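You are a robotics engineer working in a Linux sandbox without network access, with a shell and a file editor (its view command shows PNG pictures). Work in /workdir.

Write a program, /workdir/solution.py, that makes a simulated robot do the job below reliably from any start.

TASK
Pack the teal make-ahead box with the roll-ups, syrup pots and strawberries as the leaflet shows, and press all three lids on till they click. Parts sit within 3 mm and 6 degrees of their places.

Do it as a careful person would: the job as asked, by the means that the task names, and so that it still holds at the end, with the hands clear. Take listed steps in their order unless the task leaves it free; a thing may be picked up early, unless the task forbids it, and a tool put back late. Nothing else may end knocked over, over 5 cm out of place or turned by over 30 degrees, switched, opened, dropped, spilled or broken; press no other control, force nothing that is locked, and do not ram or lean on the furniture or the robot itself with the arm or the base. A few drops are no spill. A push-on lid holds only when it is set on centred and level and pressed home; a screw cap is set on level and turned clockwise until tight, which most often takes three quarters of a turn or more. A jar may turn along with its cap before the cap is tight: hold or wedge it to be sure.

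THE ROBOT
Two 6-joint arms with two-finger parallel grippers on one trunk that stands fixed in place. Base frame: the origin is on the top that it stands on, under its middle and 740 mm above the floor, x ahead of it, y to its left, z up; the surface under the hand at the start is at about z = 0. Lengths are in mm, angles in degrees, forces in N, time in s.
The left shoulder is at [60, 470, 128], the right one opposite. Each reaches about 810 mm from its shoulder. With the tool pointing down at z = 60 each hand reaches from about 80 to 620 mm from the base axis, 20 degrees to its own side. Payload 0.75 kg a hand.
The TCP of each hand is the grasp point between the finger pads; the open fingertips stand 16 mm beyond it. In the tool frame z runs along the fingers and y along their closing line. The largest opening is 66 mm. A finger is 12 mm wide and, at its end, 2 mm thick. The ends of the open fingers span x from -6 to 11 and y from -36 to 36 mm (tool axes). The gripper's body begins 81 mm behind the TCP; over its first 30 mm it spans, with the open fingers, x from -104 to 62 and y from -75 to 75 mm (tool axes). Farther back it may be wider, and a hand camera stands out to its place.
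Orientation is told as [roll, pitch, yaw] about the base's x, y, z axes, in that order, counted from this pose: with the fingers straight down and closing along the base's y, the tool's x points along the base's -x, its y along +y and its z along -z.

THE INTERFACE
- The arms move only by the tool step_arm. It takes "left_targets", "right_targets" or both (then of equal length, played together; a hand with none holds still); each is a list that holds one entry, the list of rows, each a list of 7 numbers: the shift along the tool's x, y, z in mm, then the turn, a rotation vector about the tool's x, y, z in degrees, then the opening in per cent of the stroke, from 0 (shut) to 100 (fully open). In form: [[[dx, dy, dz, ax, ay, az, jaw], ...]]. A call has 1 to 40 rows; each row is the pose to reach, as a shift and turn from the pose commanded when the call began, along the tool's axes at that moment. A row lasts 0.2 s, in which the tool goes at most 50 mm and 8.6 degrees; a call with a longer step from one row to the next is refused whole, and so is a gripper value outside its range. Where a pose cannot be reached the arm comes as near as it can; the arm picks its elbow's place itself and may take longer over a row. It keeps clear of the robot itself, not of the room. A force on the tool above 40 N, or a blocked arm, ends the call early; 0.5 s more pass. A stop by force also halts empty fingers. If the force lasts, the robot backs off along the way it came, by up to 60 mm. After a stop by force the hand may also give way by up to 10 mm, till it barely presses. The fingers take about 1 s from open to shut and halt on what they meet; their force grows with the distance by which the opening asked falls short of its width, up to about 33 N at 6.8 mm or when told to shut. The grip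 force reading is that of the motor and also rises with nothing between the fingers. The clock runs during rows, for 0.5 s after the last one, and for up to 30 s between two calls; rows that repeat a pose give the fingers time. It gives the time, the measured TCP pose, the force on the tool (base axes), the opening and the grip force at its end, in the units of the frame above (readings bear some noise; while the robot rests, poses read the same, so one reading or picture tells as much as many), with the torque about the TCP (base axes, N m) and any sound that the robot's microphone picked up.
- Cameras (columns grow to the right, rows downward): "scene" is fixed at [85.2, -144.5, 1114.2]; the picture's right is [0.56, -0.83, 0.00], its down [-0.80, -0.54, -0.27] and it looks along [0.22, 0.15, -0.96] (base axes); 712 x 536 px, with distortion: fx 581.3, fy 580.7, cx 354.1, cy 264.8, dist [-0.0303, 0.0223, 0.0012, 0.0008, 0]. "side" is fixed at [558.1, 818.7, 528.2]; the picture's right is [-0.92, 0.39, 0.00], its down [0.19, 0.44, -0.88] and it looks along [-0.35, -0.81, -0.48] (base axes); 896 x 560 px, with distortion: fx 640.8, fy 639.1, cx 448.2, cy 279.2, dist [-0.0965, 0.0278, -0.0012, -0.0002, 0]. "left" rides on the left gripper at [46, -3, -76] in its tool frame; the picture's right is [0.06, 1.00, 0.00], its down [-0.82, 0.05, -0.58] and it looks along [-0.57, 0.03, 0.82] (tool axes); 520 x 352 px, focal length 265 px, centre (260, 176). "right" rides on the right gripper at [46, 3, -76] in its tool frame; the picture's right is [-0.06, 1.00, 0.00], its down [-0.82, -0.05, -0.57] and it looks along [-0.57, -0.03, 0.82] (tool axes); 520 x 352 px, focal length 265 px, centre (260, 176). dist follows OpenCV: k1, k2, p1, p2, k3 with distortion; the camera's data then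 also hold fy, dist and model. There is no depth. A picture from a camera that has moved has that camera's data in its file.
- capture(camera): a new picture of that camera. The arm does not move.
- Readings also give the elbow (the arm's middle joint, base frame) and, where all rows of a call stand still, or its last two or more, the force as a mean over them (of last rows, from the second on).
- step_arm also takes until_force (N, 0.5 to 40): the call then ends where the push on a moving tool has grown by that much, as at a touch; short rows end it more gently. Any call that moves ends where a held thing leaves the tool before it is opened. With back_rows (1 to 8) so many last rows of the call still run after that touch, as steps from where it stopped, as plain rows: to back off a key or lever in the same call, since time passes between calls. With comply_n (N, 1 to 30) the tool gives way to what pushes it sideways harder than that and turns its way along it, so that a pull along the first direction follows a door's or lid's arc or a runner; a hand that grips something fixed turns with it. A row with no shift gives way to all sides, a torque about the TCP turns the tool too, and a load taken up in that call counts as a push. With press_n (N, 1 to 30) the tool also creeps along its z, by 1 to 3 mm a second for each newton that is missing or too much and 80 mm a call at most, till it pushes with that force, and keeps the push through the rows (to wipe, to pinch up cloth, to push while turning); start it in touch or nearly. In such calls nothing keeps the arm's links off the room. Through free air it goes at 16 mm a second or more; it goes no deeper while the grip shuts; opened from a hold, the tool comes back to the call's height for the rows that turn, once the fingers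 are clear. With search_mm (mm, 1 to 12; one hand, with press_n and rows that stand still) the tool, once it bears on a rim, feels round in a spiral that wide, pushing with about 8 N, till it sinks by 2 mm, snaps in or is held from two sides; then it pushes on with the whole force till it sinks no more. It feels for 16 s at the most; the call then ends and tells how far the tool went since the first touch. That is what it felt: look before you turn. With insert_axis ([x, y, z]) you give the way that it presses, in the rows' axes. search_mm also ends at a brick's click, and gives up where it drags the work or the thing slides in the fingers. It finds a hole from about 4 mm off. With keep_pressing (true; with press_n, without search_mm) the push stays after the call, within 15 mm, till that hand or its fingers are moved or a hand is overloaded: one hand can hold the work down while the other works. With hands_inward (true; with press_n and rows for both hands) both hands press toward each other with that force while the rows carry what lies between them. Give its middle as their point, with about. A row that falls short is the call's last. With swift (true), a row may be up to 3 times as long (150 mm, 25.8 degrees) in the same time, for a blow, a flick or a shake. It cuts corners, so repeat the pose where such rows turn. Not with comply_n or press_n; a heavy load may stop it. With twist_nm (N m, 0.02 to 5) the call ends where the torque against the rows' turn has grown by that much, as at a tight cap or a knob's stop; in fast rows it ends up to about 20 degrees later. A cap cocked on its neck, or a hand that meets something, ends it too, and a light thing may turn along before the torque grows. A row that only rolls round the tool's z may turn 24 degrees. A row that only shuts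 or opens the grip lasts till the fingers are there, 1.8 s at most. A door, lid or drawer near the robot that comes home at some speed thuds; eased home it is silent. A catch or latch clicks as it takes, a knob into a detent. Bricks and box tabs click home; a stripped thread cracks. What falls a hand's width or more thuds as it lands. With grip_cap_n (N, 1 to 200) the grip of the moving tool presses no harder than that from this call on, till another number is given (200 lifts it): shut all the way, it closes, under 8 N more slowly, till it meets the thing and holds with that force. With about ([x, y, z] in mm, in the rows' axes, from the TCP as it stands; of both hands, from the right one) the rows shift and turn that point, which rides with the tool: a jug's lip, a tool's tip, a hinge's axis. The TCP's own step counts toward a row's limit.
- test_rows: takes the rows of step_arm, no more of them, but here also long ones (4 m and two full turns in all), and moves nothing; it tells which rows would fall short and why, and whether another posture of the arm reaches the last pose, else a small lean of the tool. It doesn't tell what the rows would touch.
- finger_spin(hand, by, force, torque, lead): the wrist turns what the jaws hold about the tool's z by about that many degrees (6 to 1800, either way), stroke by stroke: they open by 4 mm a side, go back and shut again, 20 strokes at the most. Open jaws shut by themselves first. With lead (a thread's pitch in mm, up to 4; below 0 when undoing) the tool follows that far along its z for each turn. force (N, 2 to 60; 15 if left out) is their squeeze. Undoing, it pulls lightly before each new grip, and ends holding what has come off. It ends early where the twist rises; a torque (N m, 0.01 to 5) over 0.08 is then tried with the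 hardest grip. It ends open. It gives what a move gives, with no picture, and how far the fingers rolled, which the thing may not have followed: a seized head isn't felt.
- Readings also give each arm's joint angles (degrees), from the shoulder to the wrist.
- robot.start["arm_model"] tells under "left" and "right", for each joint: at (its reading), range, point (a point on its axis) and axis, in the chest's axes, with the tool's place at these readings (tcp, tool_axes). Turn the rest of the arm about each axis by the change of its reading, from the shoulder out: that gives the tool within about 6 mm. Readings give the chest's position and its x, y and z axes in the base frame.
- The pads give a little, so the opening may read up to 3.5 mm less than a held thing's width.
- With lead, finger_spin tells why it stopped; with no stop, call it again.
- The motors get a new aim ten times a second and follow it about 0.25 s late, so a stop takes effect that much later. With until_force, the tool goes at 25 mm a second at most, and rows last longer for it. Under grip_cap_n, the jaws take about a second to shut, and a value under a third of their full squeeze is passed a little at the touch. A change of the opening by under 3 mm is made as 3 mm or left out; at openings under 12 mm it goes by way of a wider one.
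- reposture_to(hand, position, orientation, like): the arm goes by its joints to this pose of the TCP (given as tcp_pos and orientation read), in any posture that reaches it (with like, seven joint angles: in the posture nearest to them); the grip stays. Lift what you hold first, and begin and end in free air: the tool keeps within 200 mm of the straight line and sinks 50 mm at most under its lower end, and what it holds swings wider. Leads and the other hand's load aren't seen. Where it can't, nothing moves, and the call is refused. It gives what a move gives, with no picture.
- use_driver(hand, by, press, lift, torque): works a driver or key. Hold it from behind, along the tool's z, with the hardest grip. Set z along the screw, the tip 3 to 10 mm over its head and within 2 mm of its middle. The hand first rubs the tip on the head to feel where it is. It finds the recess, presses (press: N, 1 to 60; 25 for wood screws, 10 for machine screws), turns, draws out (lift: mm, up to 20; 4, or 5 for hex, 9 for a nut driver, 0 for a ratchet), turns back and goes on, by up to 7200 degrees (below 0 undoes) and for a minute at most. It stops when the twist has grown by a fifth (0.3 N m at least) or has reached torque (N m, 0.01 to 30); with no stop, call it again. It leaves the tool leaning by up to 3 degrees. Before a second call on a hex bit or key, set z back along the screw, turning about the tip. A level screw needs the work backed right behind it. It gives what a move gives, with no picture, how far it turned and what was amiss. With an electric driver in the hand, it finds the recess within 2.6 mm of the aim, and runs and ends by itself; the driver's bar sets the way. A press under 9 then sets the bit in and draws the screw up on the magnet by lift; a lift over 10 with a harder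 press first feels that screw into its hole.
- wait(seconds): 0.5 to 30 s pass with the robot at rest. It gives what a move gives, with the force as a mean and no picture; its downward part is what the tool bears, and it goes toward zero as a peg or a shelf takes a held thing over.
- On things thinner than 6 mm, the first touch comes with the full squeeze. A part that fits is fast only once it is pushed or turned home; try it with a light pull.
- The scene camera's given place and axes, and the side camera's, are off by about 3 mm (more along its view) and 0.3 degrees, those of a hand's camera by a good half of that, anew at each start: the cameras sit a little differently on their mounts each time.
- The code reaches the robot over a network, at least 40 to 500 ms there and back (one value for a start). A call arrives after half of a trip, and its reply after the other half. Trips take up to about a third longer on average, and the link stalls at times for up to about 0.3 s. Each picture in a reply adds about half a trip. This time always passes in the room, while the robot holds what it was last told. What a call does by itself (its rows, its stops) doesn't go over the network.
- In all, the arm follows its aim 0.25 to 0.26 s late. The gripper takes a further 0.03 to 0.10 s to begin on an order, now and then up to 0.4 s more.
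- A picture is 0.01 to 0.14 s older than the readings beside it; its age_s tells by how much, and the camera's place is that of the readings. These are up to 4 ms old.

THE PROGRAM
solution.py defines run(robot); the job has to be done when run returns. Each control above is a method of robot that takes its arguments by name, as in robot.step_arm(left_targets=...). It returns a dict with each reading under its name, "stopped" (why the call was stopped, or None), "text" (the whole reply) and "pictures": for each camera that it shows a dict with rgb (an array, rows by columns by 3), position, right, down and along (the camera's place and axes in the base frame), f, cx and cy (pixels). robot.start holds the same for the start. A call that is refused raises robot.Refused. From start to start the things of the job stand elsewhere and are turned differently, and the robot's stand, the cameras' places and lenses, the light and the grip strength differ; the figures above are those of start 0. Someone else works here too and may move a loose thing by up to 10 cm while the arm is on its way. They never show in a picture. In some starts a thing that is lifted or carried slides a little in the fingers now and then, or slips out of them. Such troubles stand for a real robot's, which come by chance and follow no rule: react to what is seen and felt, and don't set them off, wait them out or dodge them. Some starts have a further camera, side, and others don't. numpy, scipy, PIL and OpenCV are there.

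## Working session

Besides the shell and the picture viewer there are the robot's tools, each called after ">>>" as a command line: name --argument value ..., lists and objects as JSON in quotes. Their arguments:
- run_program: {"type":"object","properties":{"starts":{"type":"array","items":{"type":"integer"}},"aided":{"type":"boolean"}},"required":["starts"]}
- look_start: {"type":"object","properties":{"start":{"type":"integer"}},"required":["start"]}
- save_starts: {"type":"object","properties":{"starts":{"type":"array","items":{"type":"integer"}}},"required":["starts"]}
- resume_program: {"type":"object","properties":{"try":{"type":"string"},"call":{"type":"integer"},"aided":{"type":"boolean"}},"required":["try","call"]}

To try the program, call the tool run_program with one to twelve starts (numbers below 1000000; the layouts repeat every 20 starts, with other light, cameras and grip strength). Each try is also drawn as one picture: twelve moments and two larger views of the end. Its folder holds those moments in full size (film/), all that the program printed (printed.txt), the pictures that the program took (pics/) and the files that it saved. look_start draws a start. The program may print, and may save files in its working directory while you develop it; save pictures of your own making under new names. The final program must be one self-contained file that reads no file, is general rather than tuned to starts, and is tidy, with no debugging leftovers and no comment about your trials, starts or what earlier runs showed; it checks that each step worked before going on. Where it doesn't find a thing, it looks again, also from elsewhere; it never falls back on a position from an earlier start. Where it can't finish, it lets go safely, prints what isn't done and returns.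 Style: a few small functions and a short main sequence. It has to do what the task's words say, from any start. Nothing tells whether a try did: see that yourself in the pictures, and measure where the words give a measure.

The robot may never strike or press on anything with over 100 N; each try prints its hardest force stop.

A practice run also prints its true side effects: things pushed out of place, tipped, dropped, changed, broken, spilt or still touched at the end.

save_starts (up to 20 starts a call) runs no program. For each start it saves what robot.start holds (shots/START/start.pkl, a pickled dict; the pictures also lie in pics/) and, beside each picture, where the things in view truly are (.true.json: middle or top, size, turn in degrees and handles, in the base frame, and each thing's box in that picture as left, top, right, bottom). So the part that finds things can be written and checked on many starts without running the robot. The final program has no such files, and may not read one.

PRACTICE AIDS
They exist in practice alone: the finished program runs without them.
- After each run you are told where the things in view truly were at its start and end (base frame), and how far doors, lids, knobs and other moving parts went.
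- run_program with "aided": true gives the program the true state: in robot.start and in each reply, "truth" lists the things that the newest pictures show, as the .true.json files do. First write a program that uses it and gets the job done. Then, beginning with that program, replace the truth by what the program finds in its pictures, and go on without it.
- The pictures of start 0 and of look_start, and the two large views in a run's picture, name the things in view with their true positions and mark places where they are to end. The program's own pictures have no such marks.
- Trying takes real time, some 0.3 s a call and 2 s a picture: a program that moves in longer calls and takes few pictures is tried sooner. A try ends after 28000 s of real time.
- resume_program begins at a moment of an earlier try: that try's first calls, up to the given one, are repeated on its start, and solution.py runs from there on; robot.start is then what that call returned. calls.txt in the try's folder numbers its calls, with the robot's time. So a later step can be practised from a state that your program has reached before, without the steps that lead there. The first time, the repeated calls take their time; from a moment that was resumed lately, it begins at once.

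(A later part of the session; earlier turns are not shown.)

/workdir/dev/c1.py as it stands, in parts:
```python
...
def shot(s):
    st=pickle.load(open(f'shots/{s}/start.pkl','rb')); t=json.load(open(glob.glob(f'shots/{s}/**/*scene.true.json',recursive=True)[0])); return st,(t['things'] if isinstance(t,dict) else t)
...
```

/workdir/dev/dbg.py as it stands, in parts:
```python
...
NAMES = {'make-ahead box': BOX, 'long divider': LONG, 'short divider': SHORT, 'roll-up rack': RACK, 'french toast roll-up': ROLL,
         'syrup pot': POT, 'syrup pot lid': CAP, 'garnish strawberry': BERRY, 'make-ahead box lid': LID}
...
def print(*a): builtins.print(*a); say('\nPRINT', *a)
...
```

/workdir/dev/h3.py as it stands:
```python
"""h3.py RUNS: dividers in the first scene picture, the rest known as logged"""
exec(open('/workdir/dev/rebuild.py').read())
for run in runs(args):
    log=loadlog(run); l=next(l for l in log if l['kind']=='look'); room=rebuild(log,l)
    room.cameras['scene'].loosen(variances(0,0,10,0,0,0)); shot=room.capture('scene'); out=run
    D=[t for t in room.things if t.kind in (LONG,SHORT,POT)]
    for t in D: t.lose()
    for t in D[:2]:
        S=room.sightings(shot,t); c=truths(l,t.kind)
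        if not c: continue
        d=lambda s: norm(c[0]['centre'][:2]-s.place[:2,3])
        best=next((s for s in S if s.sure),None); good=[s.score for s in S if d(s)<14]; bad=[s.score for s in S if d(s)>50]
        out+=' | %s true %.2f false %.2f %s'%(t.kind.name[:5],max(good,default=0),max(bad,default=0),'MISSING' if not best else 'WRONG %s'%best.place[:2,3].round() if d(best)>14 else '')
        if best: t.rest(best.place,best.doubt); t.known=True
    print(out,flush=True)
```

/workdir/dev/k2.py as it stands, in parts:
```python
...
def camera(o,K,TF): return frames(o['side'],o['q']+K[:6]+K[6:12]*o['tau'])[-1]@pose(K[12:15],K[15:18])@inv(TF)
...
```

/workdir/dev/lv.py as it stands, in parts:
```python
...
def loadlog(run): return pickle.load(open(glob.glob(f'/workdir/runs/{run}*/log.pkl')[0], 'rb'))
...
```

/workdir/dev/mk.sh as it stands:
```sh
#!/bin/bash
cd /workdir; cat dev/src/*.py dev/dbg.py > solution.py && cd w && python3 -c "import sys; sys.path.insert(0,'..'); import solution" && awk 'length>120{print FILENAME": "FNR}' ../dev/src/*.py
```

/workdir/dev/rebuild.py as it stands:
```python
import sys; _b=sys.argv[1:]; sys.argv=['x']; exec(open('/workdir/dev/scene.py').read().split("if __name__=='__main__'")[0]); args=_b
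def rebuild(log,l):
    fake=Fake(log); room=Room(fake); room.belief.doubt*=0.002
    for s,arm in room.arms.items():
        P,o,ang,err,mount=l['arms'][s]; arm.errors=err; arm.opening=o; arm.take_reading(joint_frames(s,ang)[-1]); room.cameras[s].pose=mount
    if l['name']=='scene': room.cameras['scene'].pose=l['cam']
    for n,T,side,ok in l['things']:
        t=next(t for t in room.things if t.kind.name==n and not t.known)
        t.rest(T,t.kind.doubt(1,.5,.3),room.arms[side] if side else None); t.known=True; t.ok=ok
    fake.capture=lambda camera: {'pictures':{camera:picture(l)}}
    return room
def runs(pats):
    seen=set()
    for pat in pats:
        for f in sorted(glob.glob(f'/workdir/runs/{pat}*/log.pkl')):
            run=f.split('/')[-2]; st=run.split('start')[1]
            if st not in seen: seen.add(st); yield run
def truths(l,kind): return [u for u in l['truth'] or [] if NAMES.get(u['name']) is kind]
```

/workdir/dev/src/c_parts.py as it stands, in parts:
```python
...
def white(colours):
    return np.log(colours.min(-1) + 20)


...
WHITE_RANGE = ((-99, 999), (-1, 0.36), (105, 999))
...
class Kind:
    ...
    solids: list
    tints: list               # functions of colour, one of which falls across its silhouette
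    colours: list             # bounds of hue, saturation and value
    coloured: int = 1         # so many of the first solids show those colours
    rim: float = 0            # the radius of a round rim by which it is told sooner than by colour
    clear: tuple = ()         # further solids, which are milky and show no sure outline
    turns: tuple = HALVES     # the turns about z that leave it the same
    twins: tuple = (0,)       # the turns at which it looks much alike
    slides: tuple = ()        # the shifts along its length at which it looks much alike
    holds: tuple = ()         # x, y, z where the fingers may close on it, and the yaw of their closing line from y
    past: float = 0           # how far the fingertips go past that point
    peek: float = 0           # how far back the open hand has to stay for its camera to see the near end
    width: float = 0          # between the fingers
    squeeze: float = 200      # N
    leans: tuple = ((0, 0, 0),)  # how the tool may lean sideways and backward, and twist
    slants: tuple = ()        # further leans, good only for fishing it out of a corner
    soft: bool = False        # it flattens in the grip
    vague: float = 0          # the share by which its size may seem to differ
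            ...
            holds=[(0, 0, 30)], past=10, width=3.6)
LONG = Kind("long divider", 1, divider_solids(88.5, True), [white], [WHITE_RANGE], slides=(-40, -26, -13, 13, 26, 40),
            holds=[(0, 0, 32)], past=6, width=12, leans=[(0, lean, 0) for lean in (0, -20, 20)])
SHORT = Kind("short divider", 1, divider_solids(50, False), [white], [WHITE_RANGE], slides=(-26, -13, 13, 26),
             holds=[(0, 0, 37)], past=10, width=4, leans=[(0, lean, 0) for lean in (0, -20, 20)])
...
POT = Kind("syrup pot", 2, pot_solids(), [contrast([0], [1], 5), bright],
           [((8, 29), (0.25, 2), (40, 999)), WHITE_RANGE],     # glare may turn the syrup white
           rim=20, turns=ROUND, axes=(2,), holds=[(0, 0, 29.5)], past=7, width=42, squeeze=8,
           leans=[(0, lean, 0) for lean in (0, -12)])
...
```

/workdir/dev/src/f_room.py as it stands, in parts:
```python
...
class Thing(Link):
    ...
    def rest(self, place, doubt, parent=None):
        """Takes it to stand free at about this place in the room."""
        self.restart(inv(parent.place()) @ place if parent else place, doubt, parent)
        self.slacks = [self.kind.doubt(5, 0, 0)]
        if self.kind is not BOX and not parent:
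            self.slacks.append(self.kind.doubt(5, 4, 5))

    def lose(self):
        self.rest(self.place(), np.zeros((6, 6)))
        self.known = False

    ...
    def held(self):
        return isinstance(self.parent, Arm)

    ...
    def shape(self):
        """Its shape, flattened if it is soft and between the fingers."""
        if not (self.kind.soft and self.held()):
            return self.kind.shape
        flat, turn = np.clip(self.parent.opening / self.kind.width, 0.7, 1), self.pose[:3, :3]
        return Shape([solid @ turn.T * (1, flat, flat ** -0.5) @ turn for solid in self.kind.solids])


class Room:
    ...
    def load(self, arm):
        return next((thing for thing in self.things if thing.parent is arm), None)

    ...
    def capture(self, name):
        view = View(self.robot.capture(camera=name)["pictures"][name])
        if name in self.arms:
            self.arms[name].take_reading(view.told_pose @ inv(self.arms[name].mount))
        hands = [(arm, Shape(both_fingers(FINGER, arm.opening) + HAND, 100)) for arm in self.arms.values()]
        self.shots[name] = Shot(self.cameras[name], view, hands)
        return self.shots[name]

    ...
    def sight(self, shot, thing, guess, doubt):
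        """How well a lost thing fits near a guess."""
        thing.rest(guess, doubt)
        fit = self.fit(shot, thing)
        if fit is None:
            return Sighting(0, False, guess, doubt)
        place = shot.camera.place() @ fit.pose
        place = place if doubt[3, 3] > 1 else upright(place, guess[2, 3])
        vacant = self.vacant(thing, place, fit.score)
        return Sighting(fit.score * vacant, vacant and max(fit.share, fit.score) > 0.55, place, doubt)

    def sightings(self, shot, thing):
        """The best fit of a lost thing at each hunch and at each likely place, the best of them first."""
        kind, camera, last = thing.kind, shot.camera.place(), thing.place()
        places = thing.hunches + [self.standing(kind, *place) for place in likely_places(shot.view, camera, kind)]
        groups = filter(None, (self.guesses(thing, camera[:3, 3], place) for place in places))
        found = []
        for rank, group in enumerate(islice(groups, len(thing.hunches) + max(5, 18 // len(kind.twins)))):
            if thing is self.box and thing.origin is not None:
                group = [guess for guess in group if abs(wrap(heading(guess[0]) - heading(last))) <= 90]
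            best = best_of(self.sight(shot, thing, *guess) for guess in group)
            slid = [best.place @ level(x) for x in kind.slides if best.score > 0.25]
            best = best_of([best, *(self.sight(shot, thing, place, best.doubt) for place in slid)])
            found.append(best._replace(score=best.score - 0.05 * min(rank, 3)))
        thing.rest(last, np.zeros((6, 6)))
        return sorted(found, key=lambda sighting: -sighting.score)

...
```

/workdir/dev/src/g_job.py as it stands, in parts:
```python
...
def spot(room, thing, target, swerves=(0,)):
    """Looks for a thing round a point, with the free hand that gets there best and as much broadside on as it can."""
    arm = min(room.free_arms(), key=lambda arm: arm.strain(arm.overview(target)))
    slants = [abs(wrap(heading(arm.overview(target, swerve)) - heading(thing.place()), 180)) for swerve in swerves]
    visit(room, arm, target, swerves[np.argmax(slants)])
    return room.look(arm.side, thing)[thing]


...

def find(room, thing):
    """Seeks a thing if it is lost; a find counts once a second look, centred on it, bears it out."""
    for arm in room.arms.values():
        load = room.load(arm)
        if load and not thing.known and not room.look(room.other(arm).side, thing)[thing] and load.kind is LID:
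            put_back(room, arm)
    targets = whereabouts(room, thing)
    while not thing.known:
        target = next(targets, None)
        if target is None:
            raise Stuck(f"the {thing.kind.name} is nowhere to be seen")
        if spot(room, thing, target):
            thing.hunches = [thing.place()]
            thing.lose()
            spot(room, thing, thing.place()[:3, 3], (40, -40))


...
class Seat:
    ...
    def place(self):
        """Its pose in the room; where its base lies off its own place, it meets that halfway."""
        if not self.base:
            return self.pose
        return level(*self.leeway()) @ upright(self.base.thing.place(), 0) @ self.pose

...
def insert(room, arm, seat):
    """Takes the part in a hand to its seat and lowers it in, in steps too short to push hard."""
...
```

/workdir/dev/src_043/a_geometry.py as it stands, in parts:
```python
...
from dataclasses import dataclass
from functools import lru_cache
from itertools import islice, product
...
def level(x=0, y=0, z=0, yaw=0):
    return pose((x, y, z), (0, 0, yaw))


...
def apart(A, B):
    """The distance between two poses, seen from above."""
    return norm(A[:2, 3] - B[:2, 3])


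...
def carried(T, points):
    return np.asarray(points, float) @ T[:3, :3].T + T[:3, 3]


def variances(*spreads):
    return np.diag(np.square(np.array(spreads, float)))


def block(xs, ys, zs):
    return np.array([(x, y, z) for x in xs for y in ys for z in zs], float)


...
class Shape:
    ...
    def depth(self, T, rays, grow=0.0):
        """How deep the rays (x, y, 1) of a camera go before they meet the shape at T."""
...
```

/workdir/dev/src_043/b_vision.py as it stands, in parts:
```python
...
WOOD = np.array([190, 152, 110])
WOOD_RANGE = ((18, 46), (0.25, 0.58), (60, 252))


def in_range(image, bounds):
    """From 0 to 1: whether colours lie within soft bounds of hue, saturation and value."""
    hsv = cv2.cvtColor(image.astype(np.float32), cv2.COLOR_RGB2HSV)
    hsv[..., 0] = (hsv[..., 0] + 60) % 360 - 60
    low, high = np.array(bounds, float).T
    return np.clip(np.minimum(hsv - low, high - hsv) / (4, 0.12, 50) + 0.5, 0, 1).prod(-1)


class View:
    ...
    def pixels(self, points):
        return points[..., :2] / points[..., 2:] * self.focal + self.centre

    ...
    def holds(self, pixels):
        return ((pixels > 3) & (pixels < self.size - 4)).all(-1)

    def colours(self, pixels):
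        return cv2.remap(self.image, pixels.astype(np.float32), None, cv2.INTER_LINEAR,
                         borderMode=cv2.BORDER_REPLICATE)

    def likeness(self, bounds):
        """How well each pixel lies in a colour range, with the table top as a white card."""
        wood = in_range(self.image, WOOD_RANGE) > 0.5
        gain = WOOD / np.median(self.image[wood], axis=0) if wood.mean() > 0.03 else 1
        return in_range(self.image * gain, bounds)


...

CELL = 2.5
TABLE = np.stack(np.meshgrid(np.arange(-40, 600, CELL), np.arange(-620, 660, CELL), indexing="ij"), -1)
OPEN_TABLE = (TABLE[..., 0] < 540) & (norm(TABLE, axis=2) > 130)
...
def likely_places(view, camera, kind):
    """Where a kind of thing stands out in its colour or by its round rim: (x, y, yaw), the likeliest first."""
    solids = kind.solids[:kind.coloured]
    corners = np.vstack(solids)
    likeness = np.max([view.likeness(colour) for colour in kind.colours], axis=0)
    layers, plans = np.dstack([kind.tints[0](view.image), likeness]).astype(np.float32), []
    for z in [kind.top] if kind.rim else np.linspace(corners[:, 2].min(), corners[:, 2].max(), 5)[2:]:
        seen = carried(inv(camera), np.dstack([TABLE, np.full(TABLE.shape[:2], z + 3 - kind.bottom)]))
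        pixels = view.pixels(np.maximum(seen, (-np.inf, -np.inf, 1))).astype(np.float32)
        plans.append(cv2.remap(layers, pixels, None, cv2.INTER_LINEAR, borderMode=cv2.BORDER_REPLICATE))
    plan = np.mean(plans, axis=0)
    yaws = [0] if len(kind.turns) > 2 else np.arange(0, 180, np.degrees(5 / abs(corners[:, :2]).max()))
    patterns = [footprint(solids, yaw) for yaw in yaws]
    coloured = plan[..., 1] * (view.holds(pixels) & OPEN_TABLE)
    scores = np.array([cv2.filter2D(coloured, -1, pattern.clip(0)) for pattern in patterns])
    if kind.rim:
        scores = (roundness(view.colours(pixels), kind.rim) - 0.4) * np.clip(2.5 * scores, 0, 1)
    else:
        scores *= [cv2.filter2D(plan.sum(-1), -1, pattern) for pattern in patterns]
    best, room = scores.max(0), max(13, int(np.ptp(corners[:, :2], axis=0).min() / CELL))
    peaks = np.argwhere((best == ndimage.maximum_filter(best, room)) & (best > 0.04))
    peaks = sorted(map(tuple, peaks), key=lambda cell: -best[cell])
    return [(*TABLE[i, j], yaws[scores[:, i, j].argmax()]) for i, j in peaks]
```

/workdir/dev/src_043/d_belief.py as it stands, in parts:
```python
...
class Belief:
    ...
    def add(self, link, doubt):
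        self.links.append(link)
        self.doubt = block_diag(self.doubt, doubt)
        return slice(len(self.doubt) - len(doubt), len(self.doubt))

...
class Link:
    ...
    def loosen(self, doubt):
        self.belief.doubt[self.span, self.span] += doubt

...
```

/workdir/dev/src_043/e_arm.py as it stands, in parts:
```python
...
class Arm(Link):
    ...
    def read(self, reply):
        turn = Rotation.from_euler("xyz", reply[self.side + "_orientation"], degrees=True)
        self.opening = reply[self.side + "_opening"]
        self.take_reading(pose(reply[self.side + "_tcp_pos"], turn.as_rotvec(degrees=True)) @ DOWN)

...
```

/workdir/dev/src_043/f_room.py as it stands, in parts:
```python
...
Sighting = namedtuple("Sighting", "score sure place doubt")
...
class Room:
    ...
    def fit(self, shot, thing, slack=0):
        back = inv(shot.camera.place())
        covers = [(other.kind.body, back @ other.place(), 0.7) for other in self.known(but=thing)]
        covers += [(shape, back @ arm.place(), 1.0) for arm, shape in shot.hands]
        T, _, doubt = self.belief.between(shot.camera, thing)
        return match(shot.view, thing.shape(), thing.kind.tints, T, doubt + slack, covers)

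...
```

```bash
cd /workdir && cat > dev/h4.py <<'E'
"""interior colour of true and false divider sightings"""
exec(open('/workdir/dev/rebuild.py').read())
cases=pickle.load(open('/workdir/w/recall.pkl','rb')); R=[]
part=int(args[0])
for i,(run,small,l,name,u) in enumerate(cases):
    if 'divider' not in name or (i//2)%2!=part: continue
    kind=KIND[name]; room=rebuild(small,l); t=[t for t in room.things if t.kind is kind][0]
    if t.held(): continue
    t.lose(); shot=room.capture(l['name']); v=shot.view; like=v.likeness(WHITE_RANGE); back=inv(shot.camera.place())
    wood=in_range(v.image,WOOD_RANGE)>.5; gain=WOOD/np.median(v.image[wood],axis=0) if wood.mean()>.03 else 1
    for s in room.sightings(shot,t):
        if not s.sure: continue
        h=kind.shape.bounds[-1,0]-6; xs=np.linspace(-h,h,25); out=[]
        for pts in (block(xs,[0],[46]),block(xs,[0],(12,23,34))):
            P=carried(back@s.place,pts); px=v.pixels(P); ok=v.holds(px)&(P[:,2]>20)
            for arm,sh in shot.hands: ok&=sh.depth(back@arm.place(),P/P[:,2:],1)>P[:,2]
            px=np.rint(px[ok]).astype(int)
            out+=[like[px[:,1],px[:,0]].mean(),np.median((v.image*gain)[px[:,1],px[:,0]].min(-1))] if len(px) else [-1,-1]
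        R.append((i,name,norm(s.place[:2,3]-u['centre'][:2]),s.score,*out))
pickle.dump(R,open(f'/workdir/w/h4_{part}.pkl','wb'))
E
export OMP_NUM_THREADS=1; python3 dev/h4.py 0 & python3 dev/h4.py 1; wait; python3 - <<'E'
import pickle,numpy as np
R=pickle.load(open('/workdir/w/h4_0.pkl','rb'))+pickle.load(open('/workdir/w/h4_1.pkl','rb'))
T=np.array([r[3:] for r in R if r[2]<20]); print(len(T)); print(np.percentile(T,[0,2,5,10,25,50],axis=0).round(2))
for r in R:
    if r[2]>60: print(r[0],r[1][:5],np.round(r[2:],2).tolist())
E
```

```text
117
[[4.0000e-01 1.1000e-01 5.0550e+01 1.0000e-02 4.5090e+01]
 [4.4000e-01 1.5000e-01 6.7370e+01 6.0000e-02 6.3390e+01]
 [5.6000e-01 1.0000e+00 1.8625e+02 5.4000e-01 9.2920e+01]
 [6.3000e-01 1.0000e+00 1.9118e+02 7.1000e-01 1.0265e+02]
 [7.7000e-01 1.0000e+00 2.0113e+02 9.2000e-01 1.2551e+02]
 [8.4000e-01 1.0000e+00 2.1335e+02 9.9000e-01 1.8741e+02]]
13 short [65.96, 0.65, 0.24, 87.23, 0.63, 106.28]
29 long  [173.66, 0.46, 0.11, 78.53, 0.63, 104.52]
80 short [80.99, 0.66, 1.0, 152.03, 1.0, 188.3]
80 short [64.54, 0.61, 1.0, 165.9, 1.0, 200.35]
96 short [380.73, 0.59, 0.48, 140.1, 0.0, 58.97]
160 short [99.35, 0.79, 1.0, 186.82, 0.76, 149.29]
161 short [96.34, 0.89, 1.0, 198.72, 1.0, 200.24]
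208 long  [87.32, 0.8, 1.0, 207.43, 1.0, 206.09]
257 short [80.81, 0.71, 0.0, 44.0, 0.53, 105.6]
272 long  [81.77, 0.81, 1.0, 210.26, 1.0, 209.6]
273 short [67.1, 0.53, 0.01, 69.13, 0.39, 89.24]
288 long  [783.92, 0.41, 0.49, 140.18, 0.63, 141.94]
305 long  [61.92, 0.58, 0.35, 90.38, 0.51, 99.21]
340 short [121.83, 0.62, 0.62, 92.85, 0.85, 101.27]
340 short [383.0, 0.42, 0.5, 97.81, 0.0, 39.72]
389 short [65.62, 0.65, 0.44, 95.54, 0.73, 108.87]
404 long  [81.03, 0.43, 0.05, 73.65, 0.69, 112.82]
505 long  [87.49, 0.8, 1.0, 191.56, 1.0, 191.8]
524 short [79.77, 0.7, 0.0, 43.24, 0.79, 124.38]
541 short [67.3, 0.84, 0.0, 37.63, 0.69, 111.97]
541 short [472.71, 0.31, 1.0, 134.76, 0.83, 118.09]
31 short [66.82, 0.33, 0.84, 114.54, 1.0, 133.16]
46 long  [214.87, 0.49, 0.05, 60.8, 0.05, 60.6]
47 short [60.87, 0.5, 1.0, 148.94, 1.0, 174.83]
62 long  [463.77, 0.38, 0.0, 85.64, 0.0, 44.45]
63 short [60.45, 0.64, 0.26, 88.93, 0.48, 97.02]
79 short [253.57, 0.52, 0.07, 105.88, 0.06, 97.67]
95 long  [163.62, 0.47, 1.0, 144.72, 1.0, 156.69]
114 short [69.02, 0.58, 0.0, 71.49, 0.19, 79.12]
130 short [60.63, 0.65, 0.27, 87.2, 0.62, 101.28]
131 short [60.25, 0.59, 0.16, 74.39, 0.12, 71.2]
146 short [403.68, 0.43, 0.85, 113.67, 0.59, 104.76]
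147 short [354.73, 0.4, 0.86, 116.98, 0.32, 83.74]
175 long  [159.83, 0.43, 0.37, 87.99, 0.38, 82.43]
194 short [382.98, 0.49, 0.0, 84.89, 0.0, 15.91]
226 short [66.85, 0.66, 0.2, 80.63, 0.56, 99.06]
255 long  [84.96, 0.38, 0.99, 160.37, 0.97, 167.06]
255 long  [83.72, 0.37, 1.0, 162.52, 0.96, 165.65]
258 short [95.75, 0.48, 1.0, 167.66, 1.0, 178.7]
258 short [154.51, 0.4, 0.97, 140.58, 1.0, 153.38]
306 long  [211.87, 0.54, 0.12, 67.0, 0.37, 82.47]
338 long  [124.98, 0.53, 0.41, 88.52, 0.68, 99.39]
339 long  [176.92, 0.54, 0.91, 124.38, 0.9, 129.47]
374 short [793.94, 0.39, 0.41, 128.41, 0.16, 120.69]
390 short [392.27, 0.57, 0.0, 72.37, 0.0, 30.07]
406 short [147.28, 0.47, 0.08, 74.58, 0.64, 110.42]
422 long  [178.76, 0.53, 1.0, 168.86, 1.0, 162.14]
423 short [269.4, 0.72, 0.25, 86.75, 0.29, 87.8]
423 short [160.6, 0.61, 1.0, 166.02, 1.0, 160.13]
438 long  [68.23, 0.49, 0.71, 215.96, 0.89, 217.7]
471 long  [178.19, 0.6, 0.0, 47.96, 0.47, 98.76]
471 long  [159.42, 0.37, 0.46, 101.58, 0.68, 120.01]
507 short [64.0, 0.63, 0.1, 80.15, 0.44, 95.38]
522 long  [94.98, 0.4, 0.17, 81.89, 0.14, 54.98]
523 short [65.93, 0.35, 0.46, 93.36, 0.59, 93.98]
```

```bash
cd /workdir && cat > dev/h5.py <<'E'
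"""crest colour of divider sightings in the first scene picture"""
exec(open('/workdir/dev/rebuild.py').read())
for k,run in enumerate(runs(args[1:])):
    if k%2!=int(args[0]): continue
    log=loadlog(run); l=next(l for l in log if l['kind']=='look'); room=rebuild(log,l)
    room.cameras['scene'].loosen(variances(0,0,10,0,0,0)); shot=room.capture('scene'); out=run; v=shot.view; back=inv(shot.camera.place())
    wood=in_range(v.image,WOOD_RANGE)>.5; gain=WOOD/np.median(v.image[wood],axis=0); im=v.image*gain
    D=[t for t in room.things if t.kind in (LONG,SHORT,POT)]
    for t in D: t.lose()
    for t in D[:2]:
        S=room.sightings(shot,t); c=truths(l,t.kind); kind=t.kind
        if not c: continue
        d=lambda s: norm(c[0]['centre'][:2]-s.place[:2,3]); out+=' | '
        for s in S:
            if not s.sure: continue
            h=kind.shape.bounds[-1,0]-6; px=v.pixels(carried(back@s.place,block(np.linspace(-h,h,25),[0],[46])))
            col=(v.colours(px[None])[0]*gain); m=np.median(col,axis=0)
            out+=' %s%.2f v%.0f s%.2f'%('T' if d(s)<14 else 'f',s.score,m.max(),1-m.min()/m.max())
        best=next((s for s in S if d(s)<14),None)
        if best: t.rest(best.place,best.doubt); t.known=True
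    print(out,flush=True)
E
export OMP_NUM_THREADS=1; python3 dev/h5.py 0 043 039 037 036 035 034 > w/a.txt & python3 dev/h5.py 1 043 039 037 036 035 034; wait; cat w/a.txt
```

```text
043_start101 |  T0.76 v204 s0.20 |  T0.74 v177 s0.04
043_start103 |  T0.88 v211 s0.07 |  T0.91 v203 s0.03 f0.69 v122 s0.46 f0.61 v72 s0.23
043_start105 |  T0.91 v244 s0.04 |  T0.95 v235 s0.06 f0.35 v125 s0.07
043_start95 |  T0.88 v201 s0.02 |  T0.96 v220 s0.03 f0.46 v128 s0.06
043_start97 |  f0.71 v216 s0.08 T0.62 v199 s0.16 |  f0.79 v222 s0.08 T0.68 v216 s0.07
043_start99 |  T0.89 v218 s0.11 |  T0.99 v222 s0.11
039_start84 |  T0.89 v204 s0.05 f0.49 v199 s0.07 |  T0.97 v203 s0.07
039_start87 |  T0.72 v198 s0.08 f0.48 v209 s0.33 |  f0.77 v214 s0.33 T0.75 v197 s0.11 f0.72 v174 s0.36
039_start89 |  T0.86 v218 s0.05 |  T0.87 v209 s0.05 f0.36 v161 s0.39
039_start91 |  T0.81 v187 s0.08 f0.54 v170 s0.37 f0.40 v149 s0.08 |  T0.81 v185 s0.09 f0.64 v193 s0.35
039_start93 |  T0.85 v197 s0.01 f0.38 v76 s0.07 f0.38 v76 s0.07 f0.36 v77 s0.07 f0.34 v90 s0.15 |  T0.90 v207 s0.01
037_start60 |  T0.91 v224 s0.07 |  T0.93 v220 s0.06
037_start73 |  T0.82 v207 s0.06 |  T0.95 v209 s0.05
037_start77 |  T0.61 v206 s0.09 |  T0.90 v202 s0.03 f0.58 v216 s0.30
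037_start79 |  T0.65 v222 s0.11 f0.44 v179 s0.11 |  T0.81 v224 s0.11
037_start81 |  T0.80 v251 s0.24 f0.41 v189 s0.42 f0.40 v125 s0.17 |  T0.93 v219 s0.09 f0.52 v187 s0.41 f0.47 v127 s0.16 f0.46 v129 s0.16
043_start100 |  T0.79 v179 s0.05 |  T0.83 v180 s0.05
043_start102 |  T0.83 v302 s0.03 |  T0.95 v295 s0.04 f0.46 v191 s0.13
043_start104 |  T0.89 v175 s0.08 f0.54 v144 s0.22 |  T0.98 v182 s0.08 f0.52 v123 s0.05 f0.50 v123 s0.04
043_start85 |  T0.90 v211 s0.03 f0.32 v106 s0.09 |  T0.89 v220 s0.03
043_start96 |  T0.78 v210 s0.05 |  T0.90 v210 s0.04
043_start98 |  T0.89 v214 s0.13 |  T0.97 v206 s0.02 f0.46 v121 s0.16
039_start83 |  T0.89 v198 s0.07 |  T0.98 v198 s0.06
039_start86 |  T0.70 v221 s0.09 |  T0.84 v178 s0.02 f0.34 v107 s0.10
039_start88 |  T0.94 v100 s0.03 |  T0.95 v216 s0.07
039_start90 |  T0.88 v203 s0.06 |  T0.99 v208 s0.07
039_start92 |  T0.78 v188 s0.02 |  T0.78 v177 s0.01
039_start94 |  T0.89 v210 s0.05 |  T0.99 v214 s0.04 f0.33 v114 s0.09 f0.32 v165 s0.40
037_start72 |  T0.89 v200 s0.05 |  T0.97 v203 s0.06
037_start74 |  T0.85 v265 s0.18 |  T0.94 v261 s0.17 f0.33 v114 s0.10
037_start78 |  T0.84 v219 s0.17 |  T0.82 v216 s0.04
037_start80 |  T0.85 v184 s0.09 |  T0.90 v178 s0.08 f0.47 v147 s0.29
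037_start82 |  T0.91 v235 s0.06 |  T0.92 v222 s0.07
```

```bash
cd /workdir && python3 - <<'E'
import sys; sys.path.insert(0,'/workdir/dev'); from ed import *
sub('b','''    def likeness(self, bounds):
        """How well each pixel lies in a colour range, with the table top as a white card."""
        wood = in_range(self.image, WOOD_RANGE) > 0.5
        gain = WOOD / np.median(self.image[wood], axis=0) if wood.mean() > 0.03 else 1
        return in_range(self.image * gain, bounds)
''','''    @cached_property
    def balance(self):
        """The gains that undo light and colour cast, with the table top as a white card."""
        wood = in_range(self.image, WOOD_RANGE) > 0.5
        return WOOD / np.median(self.image[wood], axis=0) if wood.mean() > 0.03 else 1
''')
sub('a','from functools import lru_cache','from functools import cached_property, lru_cache')
sub('b','''    likeness = np.max([view.likeness(colour) for colour in kind.colours], axis=0)''','''    likeness = np.max([in_range(view.image * view.balance, colour) for colour in kind.colours], axis=0)''')
sub('b','''WOOD_RANGE = ((18, 46), (0.25, 0.58), (60, 252))
''','''WOOD_RANGE = ((18, 46), (0.25, 0.58), (60, 252))
SHINE_RANGE = ((-99, 999), (-1, 0.28), (150, 999))
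''')
sub('b','''CELL = 2.5
''','''def dullness(view, shape, T):
    """How much of the top edge of a plate at T fails to shine white."""
    half, _, top = shape.bounds[-1]
    pixels = view.pixels(carried(T, block(np.linspace(6 - half, half - 6, 25), (-1.5, 0, 1.5), [top])))
    shine = in_range(view.colours(pixels.reshape(25, 3, 2)) * view.balance, SHINE_RANGE).max(1)
    return 1 - np.average(shine, weights=view.holds(pixels[1::3]) + 1e-6)


CELL = 2.5
''')
sub('c','''    slides: tuple = ()        # the shifts along its length at which it looks much alike
''','''    plate: bool = False       # it is a thin white plate, which any long bright edge resembles
''')
sub('c','slides=(-40, -26, -13, 13, 26, 40),','plate=True,')
sub('c','slides=(-26, -13, 13, 26),','plate=True,')
sub('f','''        vacant = self.vacant(thing, place, fit.score)
        return Sighting(fit.score * vacant, vacant and max(fit.share, fit.score) > 0.55, place, doubt)
''','''        flaw = thing.kind.plate and 0.25 * dullness(shot.view, thing.kind.shape, fit.pose)
        share, score = fit.share - flaw, fit.score - flaw
        vacant = self.vacant(thing, place, score)
        return Sighting(score * vacant, vacant and max(share, score) > 0.55, place, doubt)
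''')
sub('f','''            slid = [best.place @ level(x) for x in kind.slides if best.score > 0.25]
''','''            slid = [best.place @ level(x) for x in (-39, -26, -13, 13, 26, 39) if kind.plate and best.score > 0.2]
''')
sub('g','''def find(room, thing):
    """Seeks a thing if it is lost; a find counts once a second look, centred on it, bears it out."""''','''def confirm(room, thing):
    """Seeks a thing that has just been sighted afresh from another side, till two looks agree or it is gone."""
    for swerves in ((40, -40), (15, -15), (40, -40)):
        first = thing.place()
        thing.hunches = [first]
        thing.lose()
        if not spot(room, thing, first[:3, 3], swerves) or apart(first, thing.place()) < 40:
            return


def find(room, thing):
    """Seeks a thing if it is lost."""''')
sub('g','''            thing.hunches = [thing.place()]
            thing.lose()
            spot(room, thing, thing.place()[:3, 3], (40, -40))
''','''            confirm(room, thing)
''')
E
grep -n "likeness(" dev/*.py | cut -c1-60 | head; export OMP_NUM_THREADS=1; (timeout 570 python3 dev/recall.py test "long divider" "short divider" > w/rec.txt 2>&1 &) ; timeout 560 python3 dev/h3.py 043 039 037; sleep 100; cat w/rec.txt
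```

```text
dev/h4.py:9:    t.lose(); shot=room.capture(l['name']); v=sh
dev/p125.py:10:tile([np.dstack([v.likeness(kind.colour)*255]
dev/r4.py:16:        lk=shot.view.likeness(kind.colour); ims
043_start100 | long  true 0.79 false 0.18  | short true 0.83 false 0.10 
043_start101 | long  true 0.76 false 0.20  | short true 0.74 false 0.22 
043_start102 | long  true 0.83 false 0.40  | short true 0.95 false 0.41 
043_start103 | long  true 0.88 false 0.09  | short true 0.91 false 0.46 
043_start104 | long  true 0.85 false 0.41  | short true 0.98 false 0.30 
043_start105 | long  true 0.91 false 0.26  | short true 0.95 false 0.24 
043_start85 | long  true 0.90 false 0.27  | short true 0.89 false 0.25 
043_start95 | long  true 0.88 false 0.31  | short true 0.96 false 0.30 
043_start96 | long  true 0.78 false 0.28  | short true 0.90 false 0.28 
043_start97 | long  true 0.62 false 0.70 WRONG [ 13. 172.] | short true 0.68 false 0.46 WRONG [ 207. -249.]
043_start98 | long  true 0.89 false 0.27  | short true 0.97 false 0.30 
043_start99 | long  true 0.89 false 0.36  | short true 0.99 false 0.24 
039_start83 | long  true 0.89 false 0.36  | short true 0.98 false 0.29 
039_start84 | long  true 0.89 false 0.38  | short true 0.97 false 0.21 
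039_start86 | long  true 0.70 false 0.18  | short true 0.82 false 0.17 
039_start87 | long  true 0.71 false 0.28  | short true 0.75 false 0.59 
039_start88 | long  true 0.94 false 0.19  | short true 0.95 false 0.19 
039_start89 | long  true 0.86 false 0.31  | short true 0.87 false 0.33 
039_start90 | long  true 0.88 false 0.36  | short true 0.99 false 0.24 
039_start91 | long  true 0.81 false 0.29  | short true 0.81 false 0.40 
039_start92 | long  true 0.78 false 0.24  | short true 0.78 false 0.02 
039_start93 | long  true 0.85 false 0.28  | short true 0.90 false 0.33 
039_start94 | long  true 0.89 false 0.19  | short true 0.99 false 0.17 
037_start60 | long  true 0.91 false 0.26  | short true 0.93 false 0.15 
037_start72 | long  true 0.89 false 0.23  | short true 0.97 false 0.25 
037_start73 | long  true 0.82 false 0.26  | short true 0.95 false 0.29 
037_start74 | long  true 0.85 false 0.21  | short true 0.94 false 0.35 
037_start77 | long  true 0.61 false 0.26  | short true 0.90 false 0.42 
037_start78 | long  true 0.84 false 0.25  | short true 0.82 false 0.13 
037_start79 | long  true 0.65 false 0.21  | short true 0.81 false 0.28 
037_start80 | long  true 0.85 false 0.31  | short true 0.90 false 0.36 
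037_start81 | long  true 0.75 false 0.35  | short true 0.93 false 0.31 
037_start82 | long  true 0.91 false 0.10  | short true 0.92 false 0.03 
long divider {'ok': 45, 'missed': 3, 'WRONG': 1}
short divider {'ok': 63}
(159, '043_start97', 61, 'long divider', 'missed', '', [205.0, -293.0, 23.0])
(306, '039_start90', 11, 'long divider', 'missed', '', [283.0, -210.0, 27.0])
(422, '037_start73', 12, 'long divider', 'WRONG', [208.0, -420.0, 0.0], [283.0, -260.0, 27.0])
(538, '037_start82', 13, 'long divider', 'missed', '', [283.0, -160.0, 27.0])
228.1627779006958
```

```bash
cd /workdir && cat > dev/minx.py <<'E'
exec(open('/workdir/dev/rebuild.py').read())
import glob
for run in runs(args):
    log=loadlog(run); L=[l for l in log if l['kind']=='look' and l['truth']]
    if not L: continue
    first={}; out=set()
    for l in L:
        for u in l['truth']:
            if u['name'] in NAMES and u['centre'][2]<35 and (u['centre'][0]<60 or abs(u['centre'][1])>480 or u['centre'][0]>470): out.add((u['name'],tuple(np.round(u['centre'][:2],-1))))
    if out: print(run,[(n,list(map(int,p))) for n,p in out])
E
timeout 500 python3 dev/minx.py 04 03 02
```

```text
042_start85 [('french toast roll-up', [480, 250])]
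042_start86 [('french toast roll-up', [470, 240]), ('french toast roll-up', [480, 240])]
042_start91 [('syrup pot lid', [60, -340]), ('french toast roll-up', [480, 240])]
043_start100 [('french toast roll-up', [490, 230]), ('french toast roll-up', [480, 220])]
043_start101 [('french toast roll-up', [480, 220])]
043_start102 [('roll-up rack', [400, 490]), ('syrup pot', [250, 520]), ('french toast roll-up', [470, 330])]
043_start103 [('french toast roll-up', [480, 220])]
043_start104 [('french toast roll-up', [480, 220])]
043_start105 [('french toast roll-up', [480, 250])]
043_start95 [('french toast roll-up', [480, 220])]
043_start96 [('syrup pot', [280, 520]), ('french toast roll-up', [480, 320])]
043_start97 [('french toast roll-up', [480, 220])]
043_start98 [('syrup pot', [260, 510]), ('french toast roll-up', [480, 320])]
043_start99 [('french toast roll-up', [480, 220])]
030_start43 [('french toast roll-up', [480, 220])]
030_start58 [('syrup pot', [260, 510]), ('french toast roll-up', [480, 320])]
030_start59 [('french toast roll-up', [480, 220])]
030_start60 [('french toast roll-up', [480, 220])]
030_start61 [('french toast roll-up', [480, 220])]
030_start62 [('roll-up rack', [400, 490]), ('syrup pot', [250, 520]), ('french toast roll-up', [470, 330])]
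030_start63 [('french toast roll-up', [480, 220])]
030_start64 [('french toast roll-up', [480, 220])]
030_start65 [('french toast roll-up', [480, 250])]
030_start66 [('french toast roll-up', [480, 240])]
031_start67 [('french toast roll-up', [480, 330]), ('syrup pot', [260, 530]), ('roll-up rack', [400, 480])]
031_start68 [('syrup pot lid', [50, -270]), ('french toast roll-up', [480, 220]), ('syrup pot lid', [60, -270])]
031_start69 [('syrup pot', [260, 510]), ('french toast roll-up', [480, 320])]
031_start70 [('french toast roll-up', [480, 280])]
032_start71 [('syrup pot lid', [60, -340]), ('french toast roll-up', [480, 240])]
032_start72 [('french toast roll-up', [480, 220])]
032_start73 [('french toast roll-up', [480, 220])]
032_start74 [('syrup pot', [260, 510]), ('french toast roll-up', [480, 320])]
032_start75 [('french toast roll-up', [480, 220])]
032_start76 [('syrup pot', [280, 520]), ('french toast roll-up', [480, 320])]
032_start77 [('french toast roll-up', [480, 220])]
037_start78 [('syrup pot', [260, 510]), ('french toast roll-up', [480, 320])]
037_start79 [('french toast roll-up', [480, 220])]
037_start80 [('french toast roll-up', [480, 220])]
037_start81 [('french toast roll-up', [480, 220])]
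037_start82 [('roll-up rack', [400, 490]), ('syrup pot', [250, 520]), ('french toast roll-up', [470, 330])]
039_start83 [('french toast roll-up', [480, 220])]
039_start84 [('french toast roll-up', [480, 220])]
039_start87 [('french toast roll-up', [480, 330]), ('syrup pot', [260, 530]), ('roll-up rack', [400, 480])]
039_start88 [('syrup pot lid', [50, -270]), ('french toast roll-up', [480, 220])]
039_start89 [('syrup pot', [260, 510]), ('french toast roll-up', [480, 320])]
039_start90 [('french toast roll-up', [480, 280])]
039_start93 [('french toast roll-up', [480, 220])]
039_start94 [('syrup pot', [260, 510]), ('french toast roll-up', [480, 320])]
020_start11 [('syrup pot lid', [60, -340]), ('french toast roll-up', [480, 240])]
020_start13 [('french toast roll-up', [480, 220])]
020_start17 [('french toast roll-up', [480, 230]), ('french toast roll-up', [480, 220])]
020_start2 [('french toast roll-up', [480, 330]), ('roll-up rack', [400, 490]), ('syrup pot', [250, 520]), ('french toast roll-up', [470, 330])]
024_start3 [('french toast roll-up', [480, 220])]
025_start10 [('french toast roll-up', [480, 280])]
025_start14 [('syrup pot', [260, 510]), ('roll-up rack', [410, 480]), ('french toast roll-up', [480, 320])]
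025_start15 [('french toast roll-up', [480, 220])]
025_start4 [('french toast roll-up', [480, 220])]
025_start5 [('french toast roll-up', [480, 250])]
025_start6 [('french toast roll-up', [480, 240])]
025_start8 [('syrup pot lid', [50, -270]), ('french toast roll-up', [480, 220]), ('syrup pot lid', [60, -270])]
025_start9 [('syrup pot', [260, 510]), ('french toast roll-up', [480, 320])]
026_start16 [('syrup pot', [280, 520]), ('french toast roll-up', [480, 320])]
026_start18 [('syrup pot', [260, 510]), ('french toast roll-up', [480, 320])]
026_start19 [('french toast roll-up', [480, 220])]
026_start21 [('french toast roll-up', [480, 220])]
026_start27 [('french toast roll-up', [480, 330]), ('syrup pot', [260, 530]), ('roll-up rack', [400, 480])]
026_start32 [('french toast roll-up', [480, 220])]
027_start29 [('syrup pot', [260, 510]), ('french toast roll-up', [480, 320])]
027_start34 [('syrup pot', [260, 510]), ('french toast roll-up', [480, 320])]
027_start42 [('roll-up rack', [400, 490]), ('syrup pot', [250, 520]), ('french toast roll-up', [470, 330])]
027_start47 [('french toast roll-up', [480, 330]), ('syrup pot', [260, 530]), ('roll-up rack', [400, 480])]
028_start38 [('syrup pot', [260, 510]), ('french toast roll-up', [480, 320])]
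028_start41 [('roll-up rack', [480, 420]), ('syrup pot', [350, 540]), ('french toast roll-up', [480, 220])]
028_start44 [('french toast roll-up', [480, 220])]
028_start45 [('french toast roll-up', [480, 250])]
028_start46 [('french toast roll-up', [470, 240]), ('french toast roll-up', [480, 240])]
028_start48 [('syrup pot lid', [50, -270]), ('french toast roll-up', [480, 220])]
028_start50 [('french toast roll-up', [480, 280])]
028_start51 [('syrup pot lid', [60, -340]), ('french toast roll-up', [480, 240])]
028_start53 [('french toast roll-up', [480, 220])]
029_start52 [('french toast roll-up', [480, 220])]
029_start54 [('syrup pot', [260, 510]), ('french toast roll-up', [480, 320])]
029_start55 [('french toast roll-up', [480, 220])]
029_start56 [('syrup pot', [280, 520]), ('french toast roll-up', [480, 320])]
029_start57 [('french toast roll-up', [480, 220])]
```

```bash
cd /workdir && dev/mk.sh
```

```text
(no output)
```

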